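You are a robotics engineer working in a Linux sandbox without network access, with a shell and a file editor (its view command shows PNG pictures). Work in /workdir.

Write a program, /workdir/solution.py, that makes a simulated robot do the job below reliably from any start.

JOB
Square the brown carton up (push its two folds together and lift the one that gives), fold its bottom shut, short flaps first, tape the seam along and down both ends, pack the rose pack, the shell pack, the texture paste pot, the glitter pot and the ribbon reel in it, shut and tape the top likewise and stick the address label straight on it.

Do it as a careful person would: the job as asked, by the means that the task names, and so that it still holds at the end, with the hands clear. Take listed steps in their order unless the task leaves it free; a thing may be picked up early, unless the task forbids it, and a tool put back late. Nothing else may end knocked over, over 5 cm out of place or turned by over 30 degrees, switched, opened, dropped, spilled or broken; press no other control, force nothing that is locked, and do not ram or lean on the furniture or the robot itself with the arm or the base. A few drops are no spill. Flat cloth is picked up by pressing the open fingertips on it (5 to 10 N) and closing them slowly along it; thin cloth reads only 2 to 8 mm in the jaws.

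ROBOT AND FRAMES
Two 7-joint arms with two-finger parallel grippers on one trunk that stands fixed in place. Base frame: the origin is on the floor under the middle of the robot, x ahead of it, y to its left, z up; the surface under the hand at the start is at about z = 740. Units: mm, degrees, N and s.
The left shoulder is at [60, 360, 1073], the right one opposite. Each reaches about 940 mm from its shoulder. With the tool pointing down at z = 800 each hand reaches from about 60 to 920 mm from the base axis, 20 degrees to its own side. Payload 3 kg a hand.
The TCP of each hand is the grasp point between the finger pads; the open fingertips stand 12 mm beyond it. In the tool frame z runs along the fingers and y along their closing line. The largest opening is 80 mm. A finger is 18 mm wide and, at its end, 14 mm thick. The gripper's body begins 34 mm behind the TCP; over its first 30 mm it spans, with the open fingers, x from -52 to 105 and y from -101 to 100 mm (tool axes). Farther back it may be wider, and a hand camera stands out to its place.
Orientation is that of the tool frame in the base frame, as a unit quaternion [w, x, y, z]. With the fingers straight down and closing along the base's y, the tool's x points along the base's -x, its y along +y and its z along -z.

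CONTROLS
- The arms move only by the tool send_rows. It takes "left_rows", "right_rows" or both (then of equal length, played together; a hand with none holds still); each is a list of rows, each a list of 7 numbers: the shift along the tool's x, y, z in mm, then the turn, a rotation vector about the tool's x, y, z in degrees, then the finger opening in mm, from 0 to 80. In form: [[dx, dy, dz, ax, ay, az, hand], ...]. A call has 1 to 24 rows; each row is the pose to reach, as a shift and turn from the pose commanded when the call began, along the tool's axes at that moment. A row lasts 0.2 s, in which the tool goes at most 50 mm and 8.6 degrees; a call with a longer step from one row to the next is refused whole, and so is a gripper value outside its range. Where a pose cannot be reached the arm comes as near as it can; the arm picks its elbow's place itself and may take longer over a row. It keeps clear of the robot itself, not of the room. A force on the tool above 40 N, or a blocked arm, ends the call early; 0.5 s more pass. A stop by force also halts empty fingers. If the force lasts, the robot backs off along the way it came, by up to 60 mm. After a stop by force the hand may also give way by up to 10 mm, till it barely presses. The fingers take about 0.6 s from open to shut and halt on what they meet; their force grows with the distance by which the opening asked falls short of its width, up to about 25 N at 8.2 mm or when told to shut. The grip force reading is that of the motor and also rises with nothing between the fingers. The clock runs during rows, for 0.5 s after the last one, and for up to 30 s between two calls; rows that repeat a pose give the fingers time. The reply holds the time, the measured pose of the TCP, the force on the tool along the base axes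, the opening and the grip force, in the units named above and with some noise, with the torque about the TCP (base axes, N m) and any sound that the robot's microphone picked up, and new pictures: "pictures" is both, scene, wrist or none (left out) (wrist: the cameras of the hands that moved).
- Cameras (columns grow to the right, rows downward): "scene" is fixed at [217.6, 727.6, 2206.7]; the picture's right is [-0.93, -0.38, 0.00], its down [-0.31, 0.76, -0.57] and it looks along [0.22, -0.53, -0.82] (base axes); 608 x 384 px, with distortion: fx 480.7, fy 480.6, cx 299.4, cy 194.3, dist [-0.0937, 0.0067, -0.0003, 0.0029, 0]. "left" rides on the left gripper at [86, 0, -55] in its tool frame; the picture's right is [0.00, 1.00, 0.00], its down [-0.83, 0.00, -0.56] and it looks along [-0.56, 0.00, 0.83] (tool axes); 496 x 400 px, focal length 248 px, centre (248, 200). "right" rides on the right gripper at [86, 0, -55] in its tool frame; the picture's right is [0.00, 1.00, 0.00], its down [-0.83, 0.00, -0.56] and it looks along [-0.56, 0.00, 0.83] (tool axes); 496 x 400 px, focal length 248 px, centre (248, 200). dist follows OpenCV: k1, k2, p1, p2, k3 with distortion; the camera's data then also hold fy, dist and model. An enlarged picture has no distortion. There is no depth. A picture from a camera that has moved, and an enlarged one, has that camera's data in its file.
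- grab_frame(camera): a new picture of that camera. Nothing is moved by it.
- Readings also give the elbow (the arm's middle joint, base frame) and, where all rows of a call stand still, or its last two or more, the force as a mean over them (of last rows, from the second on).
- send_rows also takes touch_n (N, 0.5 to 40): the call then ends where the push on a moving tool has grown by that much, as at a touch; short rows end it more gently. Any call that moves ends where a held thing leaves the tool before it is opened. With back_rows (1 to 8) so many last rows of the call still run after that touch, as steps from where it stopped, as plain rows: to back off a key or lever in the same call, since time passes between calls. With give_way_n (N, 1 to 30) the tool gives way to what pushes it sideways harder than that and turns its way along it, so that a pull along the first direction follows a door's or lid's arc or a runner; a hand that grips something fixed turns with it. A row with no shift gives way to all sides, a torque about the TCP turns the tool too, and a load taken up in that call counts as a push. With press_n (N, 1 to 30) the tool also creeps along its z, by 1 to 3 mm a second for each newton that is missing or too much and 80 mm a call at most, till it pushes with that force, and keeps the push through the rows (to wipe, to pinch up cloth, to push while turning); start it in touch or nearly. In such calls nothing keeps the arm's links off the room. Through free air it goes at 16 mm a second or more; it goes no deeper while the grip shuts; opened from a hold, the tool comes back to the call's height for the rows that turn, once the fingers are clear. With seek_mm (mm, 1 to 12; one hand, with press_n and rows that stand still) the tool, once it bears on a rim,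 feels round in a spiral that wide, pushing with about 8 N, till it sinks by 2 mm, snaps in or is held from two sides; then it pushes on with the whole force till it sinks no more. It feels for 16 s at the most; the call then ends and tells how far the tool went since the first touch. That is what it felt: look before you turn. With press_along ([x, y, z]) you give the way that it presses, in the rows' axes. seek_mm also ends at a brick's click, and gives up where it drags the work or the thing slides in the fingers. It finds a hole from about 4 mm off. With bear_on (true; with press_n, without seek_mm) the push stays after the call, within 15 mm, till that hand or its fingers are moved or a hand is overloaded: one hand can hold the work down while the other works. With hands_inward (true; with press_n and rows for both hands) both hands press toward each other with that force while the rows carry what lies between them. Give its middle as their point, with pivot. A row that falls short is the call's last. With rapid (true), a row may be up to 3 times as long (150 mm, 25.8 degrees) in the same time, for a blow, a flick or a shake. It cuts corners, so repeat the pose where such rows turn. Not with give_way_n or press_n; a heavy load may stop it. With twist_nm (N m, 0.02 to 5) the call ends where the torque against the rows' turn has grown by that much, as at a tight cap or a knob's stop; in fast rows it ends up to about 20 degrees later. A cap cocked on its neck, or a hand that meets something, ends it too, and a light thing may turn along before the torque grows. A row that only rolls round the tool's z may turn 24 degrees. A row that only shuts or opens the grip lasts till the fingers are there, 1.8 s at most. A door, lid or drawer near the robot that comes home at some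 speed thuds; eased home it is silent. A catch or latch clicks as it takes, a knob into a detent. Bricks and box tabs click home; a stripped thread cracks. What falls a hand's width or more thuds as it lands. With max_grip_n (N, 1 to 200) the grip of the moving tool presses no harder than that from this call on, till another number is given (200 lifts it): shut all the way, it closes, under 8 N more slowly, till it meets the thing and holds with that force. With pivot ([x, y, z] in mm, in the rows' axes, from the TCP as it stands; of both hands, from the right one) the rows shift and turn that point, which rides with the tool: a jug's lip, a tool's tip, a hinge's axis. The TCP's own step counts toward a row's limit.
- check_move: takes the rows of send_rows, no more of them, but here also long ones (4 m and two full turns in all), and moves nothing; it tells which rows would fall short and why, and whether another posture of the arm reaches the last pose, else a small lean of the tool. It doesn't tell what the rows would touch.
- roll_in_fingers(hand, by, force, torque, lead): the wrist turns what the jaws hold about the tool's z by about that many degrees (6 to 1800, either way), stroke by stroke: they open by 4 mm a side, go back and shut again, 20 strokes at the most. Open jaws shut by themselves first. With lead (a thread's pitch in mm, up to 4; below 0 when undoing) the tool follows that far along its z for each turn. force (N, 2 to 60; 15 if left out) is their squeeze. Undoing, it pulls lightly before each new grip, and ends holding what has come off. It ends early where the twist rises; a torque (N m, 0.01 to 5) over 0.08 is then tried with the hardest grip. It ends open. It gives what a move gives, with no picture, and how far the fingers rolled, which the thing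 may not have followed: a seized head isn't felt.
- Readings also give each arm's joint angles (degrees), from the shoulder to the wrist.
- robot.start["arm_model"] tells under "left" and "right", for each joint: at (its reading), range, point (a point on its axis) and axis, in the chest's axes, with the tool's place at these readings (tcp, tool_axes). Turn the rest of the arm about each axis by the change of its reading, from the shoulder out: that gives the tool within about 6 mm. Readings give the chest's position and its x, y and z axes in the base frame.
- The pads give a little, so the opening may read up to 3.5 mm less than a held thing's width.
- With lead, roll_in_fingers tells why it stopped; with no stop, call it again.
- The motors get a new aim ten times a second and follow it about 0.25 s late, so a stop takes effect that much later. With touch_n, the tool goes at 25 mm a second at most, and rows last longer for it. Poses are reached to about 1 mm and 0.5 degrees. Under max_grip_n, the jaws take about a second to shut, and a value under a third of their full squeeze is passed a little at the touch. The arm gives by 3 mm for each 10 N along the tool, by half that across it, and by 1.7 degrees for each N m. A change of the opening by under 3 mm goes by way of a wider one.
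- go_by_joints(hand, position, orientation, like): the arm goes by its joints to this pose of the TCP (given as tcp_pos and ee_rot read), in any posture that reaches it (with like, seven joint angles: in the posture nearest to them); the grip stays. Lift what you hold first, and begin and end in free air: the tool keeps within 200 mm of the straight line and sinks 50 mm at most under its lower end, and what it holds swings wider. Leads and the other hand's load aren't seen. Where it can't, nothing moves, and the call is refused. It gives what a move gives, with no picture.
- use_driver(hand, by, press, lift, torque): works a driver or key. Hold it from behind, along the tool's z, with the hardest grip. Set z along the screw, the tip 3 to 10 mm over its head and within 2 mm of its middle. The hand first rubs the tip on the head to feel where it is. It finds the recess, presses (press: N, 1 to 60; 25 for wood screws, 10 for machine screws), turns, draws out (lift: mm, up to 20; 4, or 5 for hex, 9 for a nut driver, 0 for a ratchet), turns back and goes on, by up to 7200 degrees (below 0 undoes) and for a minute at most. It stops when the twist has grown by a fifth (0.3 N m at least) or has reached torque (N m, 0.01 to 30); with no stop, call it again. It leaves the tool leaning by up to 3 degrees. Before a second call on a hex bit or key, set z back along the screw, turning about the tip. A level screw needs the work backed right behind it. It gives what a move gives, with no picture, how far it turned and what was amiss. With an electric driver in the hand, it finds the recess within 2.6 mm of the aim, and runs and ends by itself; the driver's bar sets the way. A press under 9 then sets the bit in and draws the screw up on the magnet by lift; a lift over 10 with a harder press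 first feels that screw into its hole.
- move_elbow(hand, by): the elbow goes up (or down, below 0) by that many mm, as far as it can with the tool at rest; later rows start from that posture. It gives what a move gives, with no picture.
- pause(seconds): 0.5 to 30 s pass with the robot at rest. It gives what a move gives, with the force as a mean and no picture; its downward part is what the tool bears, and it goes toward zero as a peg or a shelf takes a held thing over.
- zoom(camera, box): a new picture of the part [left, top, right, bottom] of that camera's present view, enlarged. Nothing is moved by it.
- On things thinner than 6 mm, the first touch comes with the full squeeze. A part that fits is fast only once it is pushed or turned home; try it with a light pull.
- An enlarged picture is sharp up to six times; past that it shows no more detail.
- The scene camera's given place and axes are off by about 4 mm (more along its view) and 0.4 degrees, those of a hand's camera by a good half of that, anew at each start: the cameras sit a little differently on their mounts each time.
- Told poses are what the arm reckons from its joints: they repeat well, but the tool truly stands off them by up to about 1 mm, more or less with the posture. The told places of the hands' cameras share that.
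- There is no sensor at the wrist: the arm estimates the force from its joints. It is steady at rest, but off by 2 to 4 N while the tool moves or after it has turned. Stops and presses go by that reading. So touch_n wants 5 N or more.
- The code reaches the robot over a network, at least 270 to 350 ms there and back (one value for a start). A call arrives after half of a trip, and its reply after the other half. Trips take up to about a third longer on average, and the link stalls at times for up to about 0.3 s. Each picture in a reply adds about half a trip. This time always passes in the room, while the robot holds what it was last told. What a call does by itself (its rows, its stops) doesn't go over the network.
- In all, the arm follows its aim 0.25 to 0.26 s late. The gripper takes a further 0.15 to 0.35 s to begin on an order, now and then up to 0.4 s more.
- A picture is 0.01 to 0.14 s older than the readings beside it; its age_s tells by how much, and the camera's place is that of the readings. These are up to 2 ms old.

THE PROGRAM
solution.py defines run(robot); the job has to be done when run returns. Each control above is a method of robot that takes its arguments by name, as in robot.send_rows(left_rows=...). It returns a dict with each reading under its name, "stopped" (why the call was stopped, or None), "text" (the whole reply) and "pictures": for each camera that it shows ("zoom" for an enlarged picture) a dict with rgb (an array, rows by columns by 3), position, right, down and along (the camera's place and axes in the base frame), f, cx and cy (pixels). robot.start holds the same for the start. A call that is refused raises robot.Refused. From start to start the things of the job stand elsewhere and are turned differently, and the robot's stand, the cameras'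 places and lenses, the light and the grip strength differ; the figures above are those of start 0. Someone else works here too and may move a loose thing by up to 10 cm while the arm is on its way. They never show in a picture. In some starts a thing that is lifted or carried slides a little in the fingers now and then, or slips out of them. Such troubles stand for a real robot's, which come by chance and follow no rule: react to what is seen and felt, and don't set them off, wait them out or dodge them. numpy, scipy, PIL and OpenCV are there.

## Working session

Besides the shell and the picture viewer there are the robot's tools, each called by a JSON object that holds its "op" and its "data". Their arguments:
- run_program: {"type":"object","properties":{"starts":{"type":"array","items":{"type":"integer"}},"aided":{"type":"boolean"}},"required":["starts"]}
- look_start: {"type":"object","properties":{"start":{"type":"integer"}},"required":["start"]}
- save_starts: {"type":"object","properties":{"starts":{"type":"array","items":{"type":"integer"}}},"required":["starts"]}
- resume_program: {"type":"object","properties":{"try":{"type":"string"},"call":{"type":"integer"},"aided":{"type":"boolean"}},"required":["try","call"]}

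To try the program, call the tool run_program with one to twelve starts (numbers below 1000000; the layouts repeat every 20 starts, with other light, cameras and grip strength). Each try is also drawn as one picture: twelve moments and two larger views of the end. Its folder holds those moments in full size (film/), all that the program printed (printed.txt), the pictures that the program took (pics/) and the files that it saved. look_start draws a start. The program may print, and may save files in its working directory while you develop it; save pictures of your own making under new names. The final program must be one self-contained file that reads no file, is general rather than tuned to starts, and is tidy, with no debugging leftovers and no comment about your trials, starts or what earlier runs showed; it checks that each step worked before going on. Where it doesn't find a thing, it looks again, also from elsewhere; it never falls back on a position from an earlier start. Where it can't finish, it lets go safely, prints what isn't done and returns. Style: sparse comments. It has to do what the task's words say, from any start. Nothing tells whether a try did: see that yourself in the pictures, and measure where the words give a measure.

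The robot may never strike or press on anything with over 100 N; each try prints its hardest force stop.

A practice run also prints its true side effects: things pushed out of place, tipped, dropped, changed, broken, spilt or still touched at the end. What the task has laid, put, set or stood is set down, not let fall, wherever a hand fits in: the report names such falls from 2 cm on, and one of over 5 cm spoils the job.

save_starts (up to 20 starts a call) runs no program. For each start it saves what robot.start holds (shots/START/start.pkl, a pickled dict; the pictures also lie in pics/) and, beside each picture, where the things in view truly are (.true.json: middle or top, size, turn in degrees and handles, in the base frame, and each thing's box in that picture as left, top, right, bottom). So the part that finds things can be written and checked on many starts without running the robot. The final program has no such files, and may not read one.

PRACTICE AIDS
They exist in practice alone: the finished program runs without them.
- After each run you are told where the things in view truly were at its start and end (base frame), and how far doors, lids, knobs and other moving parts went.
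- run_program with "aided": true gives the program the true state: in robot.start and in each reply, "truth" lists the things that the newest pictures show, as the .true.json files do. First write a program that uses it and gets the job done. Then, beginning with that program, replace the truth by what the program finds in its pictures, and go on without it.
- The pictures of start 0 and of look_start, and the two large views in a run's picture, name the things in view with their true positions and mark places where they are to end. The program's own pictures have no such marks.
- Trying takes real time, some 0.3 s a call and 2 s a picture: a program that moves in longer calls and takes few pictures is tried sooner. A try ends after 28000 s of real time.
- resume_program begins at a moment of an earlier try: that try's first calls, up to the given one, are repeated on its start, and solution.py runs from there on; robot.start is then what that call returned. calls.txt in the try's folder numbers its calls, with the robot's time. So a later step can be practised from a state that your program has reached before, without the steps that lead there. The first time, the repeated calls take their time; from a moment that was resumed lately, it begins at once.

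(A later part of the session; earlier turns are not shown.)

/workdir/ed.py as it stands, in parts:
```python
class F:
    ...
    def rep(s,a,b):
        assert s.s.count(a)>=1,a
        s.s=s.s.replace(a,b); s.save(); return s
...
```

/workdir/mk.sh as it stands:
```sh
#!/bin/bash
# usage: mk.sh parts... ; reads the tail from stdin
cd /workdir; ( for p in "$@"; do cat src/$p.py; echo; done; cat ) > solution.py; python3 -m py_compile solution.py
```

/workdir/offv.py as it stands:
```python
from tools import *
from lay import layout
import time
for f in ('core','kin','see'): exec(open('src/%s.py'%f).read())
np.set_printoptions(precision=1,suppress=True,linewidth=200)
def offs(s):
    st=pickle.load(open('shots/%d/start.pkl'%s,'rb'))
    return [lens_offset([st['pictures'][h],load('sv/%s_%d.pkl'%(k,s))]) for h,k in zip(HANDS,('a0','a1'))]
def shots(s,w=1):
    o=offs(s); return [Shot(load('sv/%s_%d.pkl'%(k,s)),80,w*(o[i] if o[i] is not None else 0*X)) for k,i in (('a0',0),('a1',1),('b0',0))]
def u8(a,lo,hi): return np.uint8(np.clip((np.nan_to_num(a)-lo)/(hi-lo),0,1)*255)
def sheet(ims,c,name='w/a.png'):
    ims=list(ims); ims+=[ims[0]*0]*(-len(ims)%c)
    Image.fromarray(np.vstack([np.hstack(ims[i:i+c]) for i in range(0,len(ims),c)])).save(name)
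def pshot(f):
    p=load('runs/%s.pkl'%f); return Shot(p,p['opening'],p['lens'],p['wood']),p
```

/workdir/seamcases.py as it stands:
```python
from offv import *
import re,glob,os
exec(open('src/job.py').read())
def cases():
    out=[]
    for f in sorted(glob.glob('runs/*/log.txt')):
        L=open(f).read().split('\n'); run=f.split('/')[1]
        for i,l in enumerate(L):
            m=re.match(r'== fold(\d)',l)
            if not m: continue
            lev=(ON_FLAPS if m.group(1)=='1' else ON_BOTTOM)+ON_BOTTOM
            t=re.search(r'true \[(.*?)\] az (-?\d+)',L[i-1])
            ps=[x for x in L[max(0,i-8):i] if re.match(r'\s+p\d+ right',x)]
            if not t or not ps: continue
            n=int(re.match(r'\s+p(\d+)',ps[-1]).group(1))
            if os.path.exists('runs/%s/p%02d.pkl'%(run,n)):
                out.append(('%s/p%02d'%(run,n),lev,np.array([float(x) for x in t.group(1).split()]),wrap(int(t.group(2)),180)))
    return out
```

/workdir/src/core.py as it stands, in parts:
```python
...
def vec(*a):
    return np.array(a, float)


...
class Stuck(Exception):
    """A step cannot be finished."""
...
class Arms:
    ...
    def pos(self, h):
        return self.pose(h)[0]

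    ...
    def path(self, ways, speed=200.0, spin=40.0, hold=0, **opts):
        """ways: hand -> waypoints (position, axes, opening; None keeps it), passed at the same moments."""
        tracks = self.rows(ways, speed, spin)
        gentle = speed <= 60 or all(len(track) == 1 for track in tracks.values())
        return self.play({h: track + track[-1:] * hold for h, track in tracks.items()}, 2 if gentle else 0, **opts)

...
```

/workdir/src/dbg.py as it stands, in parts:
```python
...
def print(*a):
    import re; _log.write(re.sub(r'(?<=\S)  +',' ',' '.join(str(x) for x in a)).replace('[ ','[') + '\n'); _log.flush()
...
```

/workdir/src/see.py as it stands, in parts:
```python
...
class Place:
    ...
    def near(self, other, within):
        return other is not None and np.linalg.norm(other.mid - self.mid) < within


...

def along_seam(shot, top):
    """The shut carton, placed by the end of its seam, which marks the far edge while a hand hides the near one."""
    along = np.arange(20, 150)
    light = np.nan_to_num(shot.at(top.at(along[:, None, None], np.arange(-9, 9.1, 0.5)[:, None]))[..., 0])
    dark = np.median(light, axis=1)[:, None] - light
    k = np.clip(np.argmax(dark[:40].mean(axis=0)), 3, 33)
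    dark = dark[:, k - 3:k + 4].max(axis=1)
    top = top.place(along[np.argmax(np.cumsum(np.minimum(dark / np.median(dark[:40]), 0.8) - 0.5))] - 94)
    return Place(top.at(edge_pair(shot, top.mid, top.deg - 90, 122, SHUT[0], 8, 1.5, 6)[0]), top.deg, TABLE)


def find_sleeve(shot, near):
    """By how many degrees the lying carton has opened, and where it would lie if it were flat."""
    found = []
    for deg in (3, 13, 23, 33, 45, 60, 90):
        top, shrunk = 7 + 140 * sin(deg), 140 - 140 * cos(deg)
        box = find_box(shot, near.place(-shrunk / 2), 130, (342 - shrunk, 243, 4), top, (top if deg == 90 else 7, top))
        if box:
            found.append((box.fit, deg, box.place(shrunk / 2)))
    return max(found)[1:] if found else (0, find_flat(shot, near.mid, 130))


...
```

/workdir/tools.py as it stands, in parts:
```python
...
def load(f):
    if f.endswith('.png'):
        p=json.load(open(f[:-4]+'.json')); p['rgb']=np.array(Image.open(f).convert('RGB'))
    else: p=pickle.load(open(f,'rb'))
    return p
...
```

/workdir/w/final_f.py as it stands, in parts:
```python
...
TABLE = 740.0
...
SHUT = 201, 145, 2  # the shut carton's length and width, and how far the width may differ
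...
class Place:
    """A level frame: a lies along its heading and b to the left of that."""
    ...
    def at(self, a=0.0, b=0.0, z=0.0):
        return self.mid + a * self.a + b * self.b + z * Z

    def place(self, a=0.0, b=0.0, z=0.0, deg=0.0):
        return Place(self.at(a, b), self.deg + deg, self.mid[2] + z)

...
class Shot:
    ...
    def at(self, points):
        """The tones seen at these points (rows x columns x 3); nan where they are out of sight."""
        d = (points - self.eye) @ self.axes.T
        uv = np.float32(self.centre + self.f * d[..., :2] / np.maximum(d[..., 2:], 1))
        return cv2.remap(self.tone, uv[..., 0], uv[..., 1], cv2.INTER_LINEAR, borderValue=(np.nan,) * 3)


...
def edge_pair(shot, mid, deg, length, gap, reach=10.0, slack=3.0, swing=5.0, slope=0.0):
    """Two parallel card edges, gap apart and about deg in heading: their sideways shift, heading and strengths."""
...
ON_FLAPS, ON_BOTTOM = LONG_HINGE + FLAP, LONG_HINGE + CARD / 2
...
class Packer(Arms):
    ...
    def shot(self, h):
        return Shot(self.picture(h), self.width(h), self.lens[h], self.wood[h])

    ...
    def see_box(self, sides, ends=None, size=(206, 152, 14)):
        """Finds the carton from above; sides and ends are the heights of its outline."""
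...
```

```bash
cd /workdir && python3 - <<'E'
exec(open('seamcases.py').read())
D=pickle.load(open('w/seamcases.pkl','rb'))
def new(shot, top, w=0.3, wc=0.15, raw=False):
    along = np.arange(20, 150)
    tone = np.nan_to_num(shot.at(top.at(along[:, None, None], np.arange(-9, 9.1, 0.5)[:, None])))
    beside = np.median(tone, axis=1)
    dark = (beside[:, None] - tone)[..., 0]
    k = np.clip(np.argmax(dark[:40].mean(axis=0)), 3, 33)
    on_card = (np.abs(beside - np.median(beside[:40], axis=0)) < (w, wc, wc)).all(axis=1)
    dark = dark[:, k - 3:k + 4].max(axis=1) * on_card
    if raw: return beside - np.median(beside[:40], axis=0)
    top = top.place(along[np.argmax(np.cumsum(np.minimum(dark / np.median(dark[:40]), 0.8) - 0.5))] - 94)
    return Place(top.at(edge_pair(shot, top.mid, top.deg - 90, 122, SHUT[0], 8, 1.5, 6)[0]), top.deg, TABLE)
R=[];dev=[]
for f,lev,mid,az,bm,bd in D:
    s,p=pshot(f)
    r=[]
    for sh in (0,-15,15):
        top=Place(bm,bd,TABLE).place(sh,z=lev)
        r+=[(g(s,top).mid-mid)@top.a for g in (along_seam,new)]
    r.append((bm-mid)@top.a)
    R.append(r)
    dev.append(np.abs(new(s,Place(mid,bd,TABLE).place(z=lev),raw=True)[:74]).max(axis=0))
    if np.abs(r).max()>4.5: print(f,np.array(r))
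R=np.array(R); print(R.mean(0),R.std(0),np.abs(R).max(0))
np.set_printoptions(precision=2)
print(np.percentile(dev,[50,90,99,100],axis=0))
E
```

```text
061_start115/p12 [-0.1 -0.1 -0.1 -9.1 -0.1 -0.1 -0.1]
062_start115/p12 [ -1.6  -1.6  -1.6 -14.6  -1.6  -1.6  -1.6]
080_start219/p11 [ -1.2  -1.2  -1.2 -23.2  -1.2  -1.2  -1.2]
081_start219/p11 [ -1.1  -1.1  -1.1 -23.1  -1.1  -1.1  -1.1]
082_start239/p12 [-0.6 -0.6 -0.6 -0.6 -0.6 -0.6  7.4]
082_start255/p12 [ 2.3  2.3  2.3 -7.7  2.3  2.3  2.3]
094_start342/p76 [-51.3 -51.3 -72.8 -80.8  -6.8 -51.3   1.2]
113_start435/p12 [26.8 -0.7 26.8 -0.7 26.8 -0.7 -0.7]
113_start439/p11 [6.3 6.3 6.3 6.3 6.3 6.3 6.3]
[ 0.3  0.1  0.1 -0.7  0.6  0.1  0.5] [5.1 4.5 6.7 7.6 2.6 4.5 1.2] [51.3 51.3 72.8 80.8 26.8 51.3  7.4]
[[0.1  0.01 0.02]
 [0.21 0.02 0.04]
 [0.3  0.03 0.05]
 [0.55 0.19 0.34]]<stdin>:12: RuntimeWarning: divide by zero encountered in divide
<stdin>:12: RuntimeWarning: invalid value encountered in divide
```

```bash
cd /workdir && python3 - <<'E'
exec(open('seamcases.py').read())
D=pickle.load(open('w/seamcases.pkl','rb'))
def new(shot, top, wc=0.12):
    along = np.arange(20, 150)
    tone = np.nan_to_num(shot.at(top.at(along[:, None, None], np.arange(-9, 9.1, 0.5)[:, None])))
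    beside = np.median(tone, axis=1)
    dark = (beside[:, None] - tone)[..., 0]
    k = np.clip(np.argmax(dark[:40].mean(axis=0)), 3, 33)
    on_card = np.linalg.norm((beside - np.median(beside[:40], axis=0))[:, 1:], axis=1) < wc
    dark = dark[:, k - 3:k + 4].max(axis=1) * on_card
    top = top.place(along[np.argmax(np.cumsum(np.minimum(dark / np.median(dark[:40]), 0.8) - 0.5))] - 94)
    return Place(top.at(edge_pair(shot, top.mid, top.deg - 90, 122, SHUT[0], 8, 1.5, 6)[0]), top.deg, TABLE)
R=[];dev=[]
for f,lev,mid,az,bm,bd in D:
    s,p=pshot(f)
    r=[]
    for sh in (0,-15,15):
        top=Place(bm,bd,TABLE).place(sh,z=lev)
        r+=[(g(s,top).mid-mid)@top.a for g in (along_seam,new)]
    r.append((bm-mid)@top.a)
    R.append(r)
    if np.abs(r).max()>4.5: print(f,np.array(r))
R=np.array(R); print(R.mean(0),R.std(0),np.abs(R).max(0))
sheet([pshot(f)[1]['rgb'] for f in ('094_start342/p76','113_start439/p11')],2)
E
grep -n "fold2" -B8 runs/094_start342/log.txt | cut -c1-150 | tail -12; grep -n "def edge_pair" -A30 src/see.py
```

```text
082_start239/p12 [-0.6 -0.6 -0.6 -0.6 -0.6 -0.6  7.4]
094_start342/p76 [-51.3 -51.3 -72.8 -72.8  -6.8 -51.3   1.2]
113_start435/p12 [26.8 -0.7 26.8 -0.7 26.8 -0.7 -0.7]
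113_start439/p11 [6.3 6.3 6.3 6.3 6.3 6.3 6.3]
[ 0.3  0.1  0.1 -0.1  0.6  0.1  0.5] [5.1 4.5 6.7 6.3 2.6 4.5 1.2] [51.3 51.3 72.8 72.8 26.8 51.3  7.4]
642-  . 547 t1336 see_box/peer/ready:179 | r [605 -316 1000] F[-2 2 -1] w79.5 ## r[0 18 4 102 1 84 4]484
643-  p76 right fold/see_box/see_box
644-    moved rose pack [508. -349. 763.] -> [508. -311. 763.] -176.0 176 [745.0, 780.0]
645-    moved shell pack [599. -340. 760.] -> [599. -304. 760.] 3.0 0 [747.0, 773.0]
646-    moved texture paste pot [605. -297. 773.] -> [604. -261. 773.] -173.0 88 [737.0, 809.0]
647-    moved glitter pot [498. -305. 765.] -> [498. -267. 766.] 1.0 88 [740.0, 792.0]
648-    moved ribbon reel [557. -332. 788.] -> [557. -295. 788.] 141.0 4 [772.0, 803.0]
649-     f0.74 true [552. -314. 792.] az -176 up -1.00 th 88 kb=90 rb=90 fb=90 kt=-73 rt=98 ft=-45 ERR [0.8 -0.4] -0.2 skew 3.0
650:== fold2 t=1336.0
161:def edge_pair(shot, mid, deg, length, gap, reach=10.0, slack=3.0, swing=5.0, slope=0.0):
162-    """Two parallel card edges, gap apart and about deg in heading: their sideways shift, heading and strengths."""
163-    along, across = heading(deg), heading(deg + 90)
164-    pixel = np.linalg.norm(shot.eye - mid) / shot.f
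165-    s = np.linspace(-length / 2, length / 2, 60)
166-    pad = int(2 * (slack + 8 * pixel))
167-    t = np.arange(-int(2 * reach) - pad, int(2 * reach) + pad + 1) / 2
168-    best = (-np.inf,)
169-    for lean in np.arange(-swing, swing + 0.1, 0.5):
170-        sides = []
171-        for side in (-1, 1):
172-            offset = side * gap / 2 / np.cos(np.radians(lean)) + t + s[:, None] * np.tan(np.radians(lean))
173-            tone = shot.at(mid + side * slope / 2 * Z + s[:, None, None] * along + offset[..., None] * across)
174-            hue, light, warm = (np.nan_to_num(gaussian_filter1d(v, blur * pixel, order=1)).reshape(5, 12, -1).mean(axis=1) * 2.5 * blur * pixel
175-                                for v, blur in ((cardness(tone), 4), (tone[..., 0], 1.4), (tone[..., 1] - tone[..., 2], 3)))
176-            step = np.hypot(light, warm)
177-            sides.append(np.mean(0.3 * np.tanh(-2 * side * hue) + step / (step + 0.08), axis=0))
178-        for d in range(-int(2 * slack), int(2 * slack) + 1):
179-            one, other = np.roll(sides[0], d)[pad:-pad], np.roll(sides[1], -d)[pad:-pad]
180-            both = one + other - 0.15 * (d / 2 / slack) ** 2
181-            k = np.argmax(both)
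182-            if both[k] > best[0]:
183-                best = both[k], t[pad + k], deg + lean, (one[k], other[k])
184-    return best[1:]
185-
186-
187-def find_flat(shot, near=vec(650, -250, 0), within=300):
188-    """The flat carton's middle and its heading from the left fold to the right one."""
189-    score, mid, deg = spot_card(shot, TABLE + 8, (343, 241), near, within, range(0, 180, 3))
190-    if score < 0.35:
191-        return None
```

View /workdir/w/a.png

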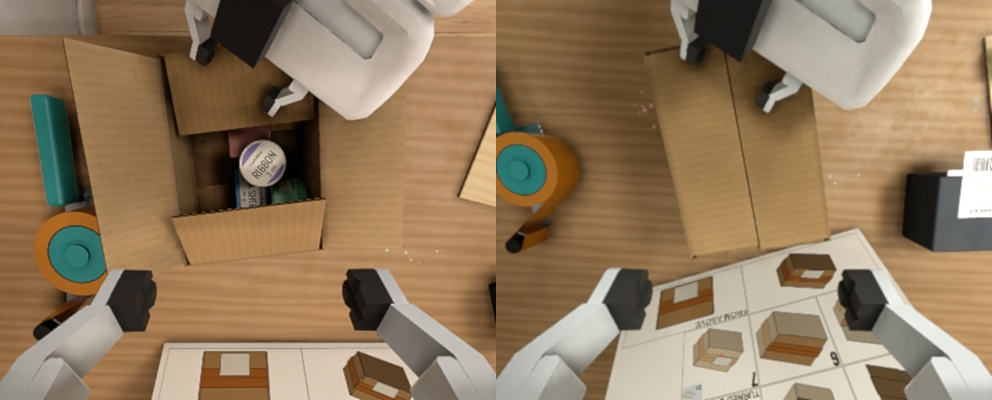

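```bash
cd /workdir && python3 - <<'E'
from ed import F
f=F('see')
f.rep("""    light = np.nan_to_num(shot.at(top.at(along[:, None, None], np.arange(-9, 9.1, 0.5)[:, None]))[..., 0])
    dark = np.median(light, axis=1)[:, None] - light
    k = np.clip(np.argmax(dark[:40].mean(axis=0)), 3, 33)
    dark = dark[:, k - 3:k + 4].max(axis=1)
""","""    tone = np.nan_to_num(shot.at(top.at(along[:, None, None], np.arange(-9, 9.1, 0.5)[:, None])))
    beside = np.median(tone, axis=1)
    on_card = np.linalg.norm((beside - np.median(beside[:40], axis=0))[:, 1:], axis=1) < 0.12
    dark = (beside[:, None] - tone)[..., 0]
    k = np.clip(np.argmax(dark[:40].mean(axis=0)), 3, 33)
    dark = dark[:, k - 3:k + 4].max(axis=1) * on_card
""")
f=F('job')
f.rep("""        self.path({h: [(on_top + 50 * Z, R, 0), (on_top + 6 * Z,)]}, speed=100, hold=1)
""","""        self.path({h: [(vec(*on_top[:2], self.pos(h)[2]), R, 0), (on_top + 6 * Z,)]}, speed=100, hold=1)
""")
f.rep("""        top = self.see_box(level + ON_BOTTOM, size=SHUT).place(z=level + ON_BOTTOM)
        self.box = along_seam(self.view, top)
""","""        outline = self.see_box(level + ON_BOTTOM, size=SHUT)
        self.box = along_seam(self.view, outline.place(z=level + ON_BOTTOM))
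        if not outline.near(self.box, 40):
            raise Stuck('the flaps do not meet in a seam')
""")
E
cat ed.py; python3 - <<'E'
exec(open('seamcases.py').read())
D=pickle.load(open('w/seamcases.pkl','rb'))
src=open('src/see.py').read(); src=src[src.index('def along_seam'):src.index('def find_sleeve')]
G=[]
for r in ('0.1','4','5','8'):
    exec(src.replace('SHUT[0], 8,','SHUT[0], %s,'%r)); G.append(along_seam)
R=[]
for f,lev,mid,az,bm,bd in D:
    if f.startswith('094_start342/p76'): continue
    s,p=pshot(f); top=Place(bm,bd,TABLE).place(z=lev)
    R.append([(g(s,top).mid-mid)@top.a for g in G])
R=np.array(R); print(R.mean(0),R.std(0),R.min(0),R.max(0))
E
sed -n 1,215p src/core.py | grep -n "" | sed -n 60,215p | cut -d: -f2-
```

```text
class F:
    def __init__(s,n): s.n='/workdir/src/%s.py'%n; s.s=open(s.n).read()
    def rep(s,a,b):
        assert s.s.count(a)>=1,a
        s.s=s.s.replace(a,b); s.save(); return s
    def cut(s,a,b,new):
        i=s.s.index(a); j=s.s.index(b,i+1) if b else len(s.s)
        s.s=s.s[:i]+new+s.s[j:]; s.save(); return s
    def add(s,new): s.s+=new; s.save(); return s
    def save(s): open(s.n,'w').write(s.s)
[0.3 0.4 0.5 0.5] [2.2 1.1 1.1 1.1] [-6.1 -2.1 -2.1 -2.1] [5.3 6.3 6.3 6.3]
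class Missed(Stuck):
    """A thing was not where it had been seen."""


class Slipped(Stuck):
    """A held thing has left the fingers."""


class Arms:
    """Moves of the two hands, given in the base frame."""

    def __init__(self, robot):
        self.robot = robot
        self.last = robot.start
        self.aim = {h: self.pose(h) for h in HANDS}
        self.chain = {h: Chain(robot.start, h) for h in HANDS}
        self.grip = {h: 80.0 if self.width(h) > 78 else self.width(h) for h in HANDS}
        self.taken_at = {}

    def pose(self, h):
        w, x, y, z = self.last[h + '_ee_rot']
        return np.array(self.last[h + '_tcp_pos'], float), Rot.from_quat([x, y, z, w]).as_matrix()

    def pos(self, h):
        return self.pose(h)[0]

    def force(self, h):
        return np.array(self.last.get(h + '_mean force', self.last[h + '_force']), float)

    def width(self, h):
        return float(self.last[h + '_grip_width'])

    def joints(self, h):
        return np.array(self.last[h + '_joint angles'], float)

    def heard(self, sound):
        return bool(re.search('heard.*' + sound, self.last['text']))

    def check_hold(self):
        if self.taken_at and 'left the tool' in (self.last['stopped'] or ''):
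            self.taken_at.clear()
            raise Slipped('a thing slipped out of the fingers')

    def play(self, tracks, jolts=0, **opts):
        """Plays one (position, axes, opening) a row, going on after so many force stops. Tells whether a touch ended it."""
        for a in range(0, len(next(iter(tracks.values()))), 24):
            rows = {}
            for h, track in tracks.items():
                p0, R0 = self.aim[h]
                rows[h + '_rows'] = [[*map(float, R0.T @ (p - p0)), *map(float, rotvec(R0.T @ R)), float(g)]
                                     for p, R, g in track[a:a + 24]]
            self.last = self.robot.send_rows(**rows, **opts)
            why, short = self.last['stopped'] or '', 'out of reach' in self.last['text']
            for h, track in tracks.items():
                p, R, self.grip[h] = track[a:a + 24][-1]
                self.aim[h] = self.pose(h) if why or short else (p, R)
            self.check_hold()
            if 'as was asked' in why:
                return True
            if 'left the tool' in why or 'limit' in why and jolts > 0:
                done = a + int(re.search(r'row (\d+)', why).group(1)) - 1
                return self.play(self.rows({h: track[done:] for h, track in tracks.items()}, 25, 20), jolts - 1, **opts)
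            if why or short:
                raise Bumped(why) if why else Short('a pose is out of reach')
        return False

    def rows(self, ways, speed, spin):
        now = {h: (*self.aim[h], self.grip[h]) for h in ways}
        tracks = {h: [] for h in ways}
        for k in range(len(next(iter(ways.values())))):
            nxt = {}
            for h, way in ways.items():
                w = tuple(way[k]) + (None,) * (3 - len(way[k]))
                nxt[h] = tuple(a if b is None else np.asarray(b, float) for a, b in zip(now[h], w))
            n = 1
            for h in ways:
                n = max(n, int(np.ceil(np.linalg.norm(nxt[h][0] - now[h][0]) / (0.2 * speed) - 1e-6)),
                        int(np.ceil(np.linalg.norm(rotvec(now[h][1].T @ nxt[h][1])) / (0.2 * spin) - 1e-6)))
            for h in ways:
                (p0, R0, _), (p1, R1, g) = now[h], nxt[h]
                r = Rot.from_matrix(R0.T @ R1).as_rotvec()
                tracks[h] += [(p0 + (p1 - p0) * i / n, R0 @ Rot.from_rotvec(r * i / n).as_matrix(), float(g))
                              for i in range(1, n + 1)]
            now = nxt
        return tracks

    def path(self, ways, speed=200.0, spin=40.0, hold=0, **opts):
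        """ways: hand -> waypoints (position, axes, opening; None keeps it), passed at the same moments."""
        tracks = self.rows(ways, speed, spin)
        gentle = speed <= 60 or all(len(track) == 1 for track in tracks.values())
        return self.play({h: track + track[-1:] * hold for h, track in tracks.items()}, 2 if gentle else 0, **opts)

    def move(self, h, p=None, R=None, grip=None, **opts):
        return self.path({h: [(p, R, grip)]}, **opts)

    def bear(self, h, newtons):
        """Presses straight down, and keeps that push while the other hand works."""
        p, R = self.aim[h]
        self.move(h, hold=7, press_n=newtons, press_along=[*map(float, -R[2])], bear_on=True)
        self.aim[h] = vec(p[0], p[1], self.pos(h)[2] - GIVE * newtons), R

    def jump(self, h, p, R, like):
        try:
            self.last = self.robot.go_by_joints(hand=h, position=[*map(float, p)], orientation=quat(R), like=[*map(float, like)])
        except self.robot.Refused as why:
            raise Short(str(why)) from None
        self.aim[h] = self.pose(h)
        self.check_hold()
        if self.last['stopped']:
            raise Bumped(self.last['stopped'])

    def ready(self, h, poses, sway=65):
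        """Goes to the first of these poses, in free air, in a posture that serves for all, the elbow within sway of its best."""
        q, best = self.chain[h].follow(poses)
        _, spare = self.chain[h].follow([self.pose(h)] + list(poses), self.joints(h)[None])
        high = min(self.pos(h)[2], poses[0][0][2]) > TABLE + 260
        if spare < np.clip(best - 2, 0, 20 if high else 10) or high and abs(self.joints(h)[2]) > abs(q[2]) + sway:
            with suppress(Short):
                return self.jump(h, *poses[0][:2], q)
        try:
            self.move(h, *poses[0][:2], speed=240, hold=2)
        except Short:
            if not high:
                raise
            self.jump(h, *poses[0][:2], q)
        self.aim[h] = self.pose(h)
```

```bash
cd /workdir && ./mk.sh core kin see job main </dev/null && python3 -m pyflakes solution.py 2>&1 | head; python3 -c "import solution" ; wc -l solution.py; tail -25 solution.py; cp solution.py w/final_g.py
```

```text
python3.13: No module named pyflakes
1508 solution.py
                ('laying the carton ready', self.slide_flat),
                ('squaring it up', self.square),
                ('standing it up', self.stand_up),
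                ('folding the bottom', self.fold, ON_FLAPS),
                ('taping the bottom', self.tape, ON_FLAPS),
                ('turning it over', self.turn_over),
                ('opening the top', self.spread),
                *[('packing the ' + name, self.pack, name) for name in GOODS],
                ('raising the top flaps', self.raise_flaps),
                ('folding the top', self.fold, ON_BOTTOM),
                ('taping the top', self.tape, ON_BOTTOM),
                ('sticking the label on', self.label)]


def run(robot):
    packer = Packer(robot)
    steps = packer.steps()
    for k, (_, step, *args) in enumerate(steps):
        try:
            step(*args)
        except Exception as why:
            print('Stopped: %s. Not done: %s.' % (why, ', '.join(name for name, *_ in steps[k:])))
            break
    packer.clear_hands()
```

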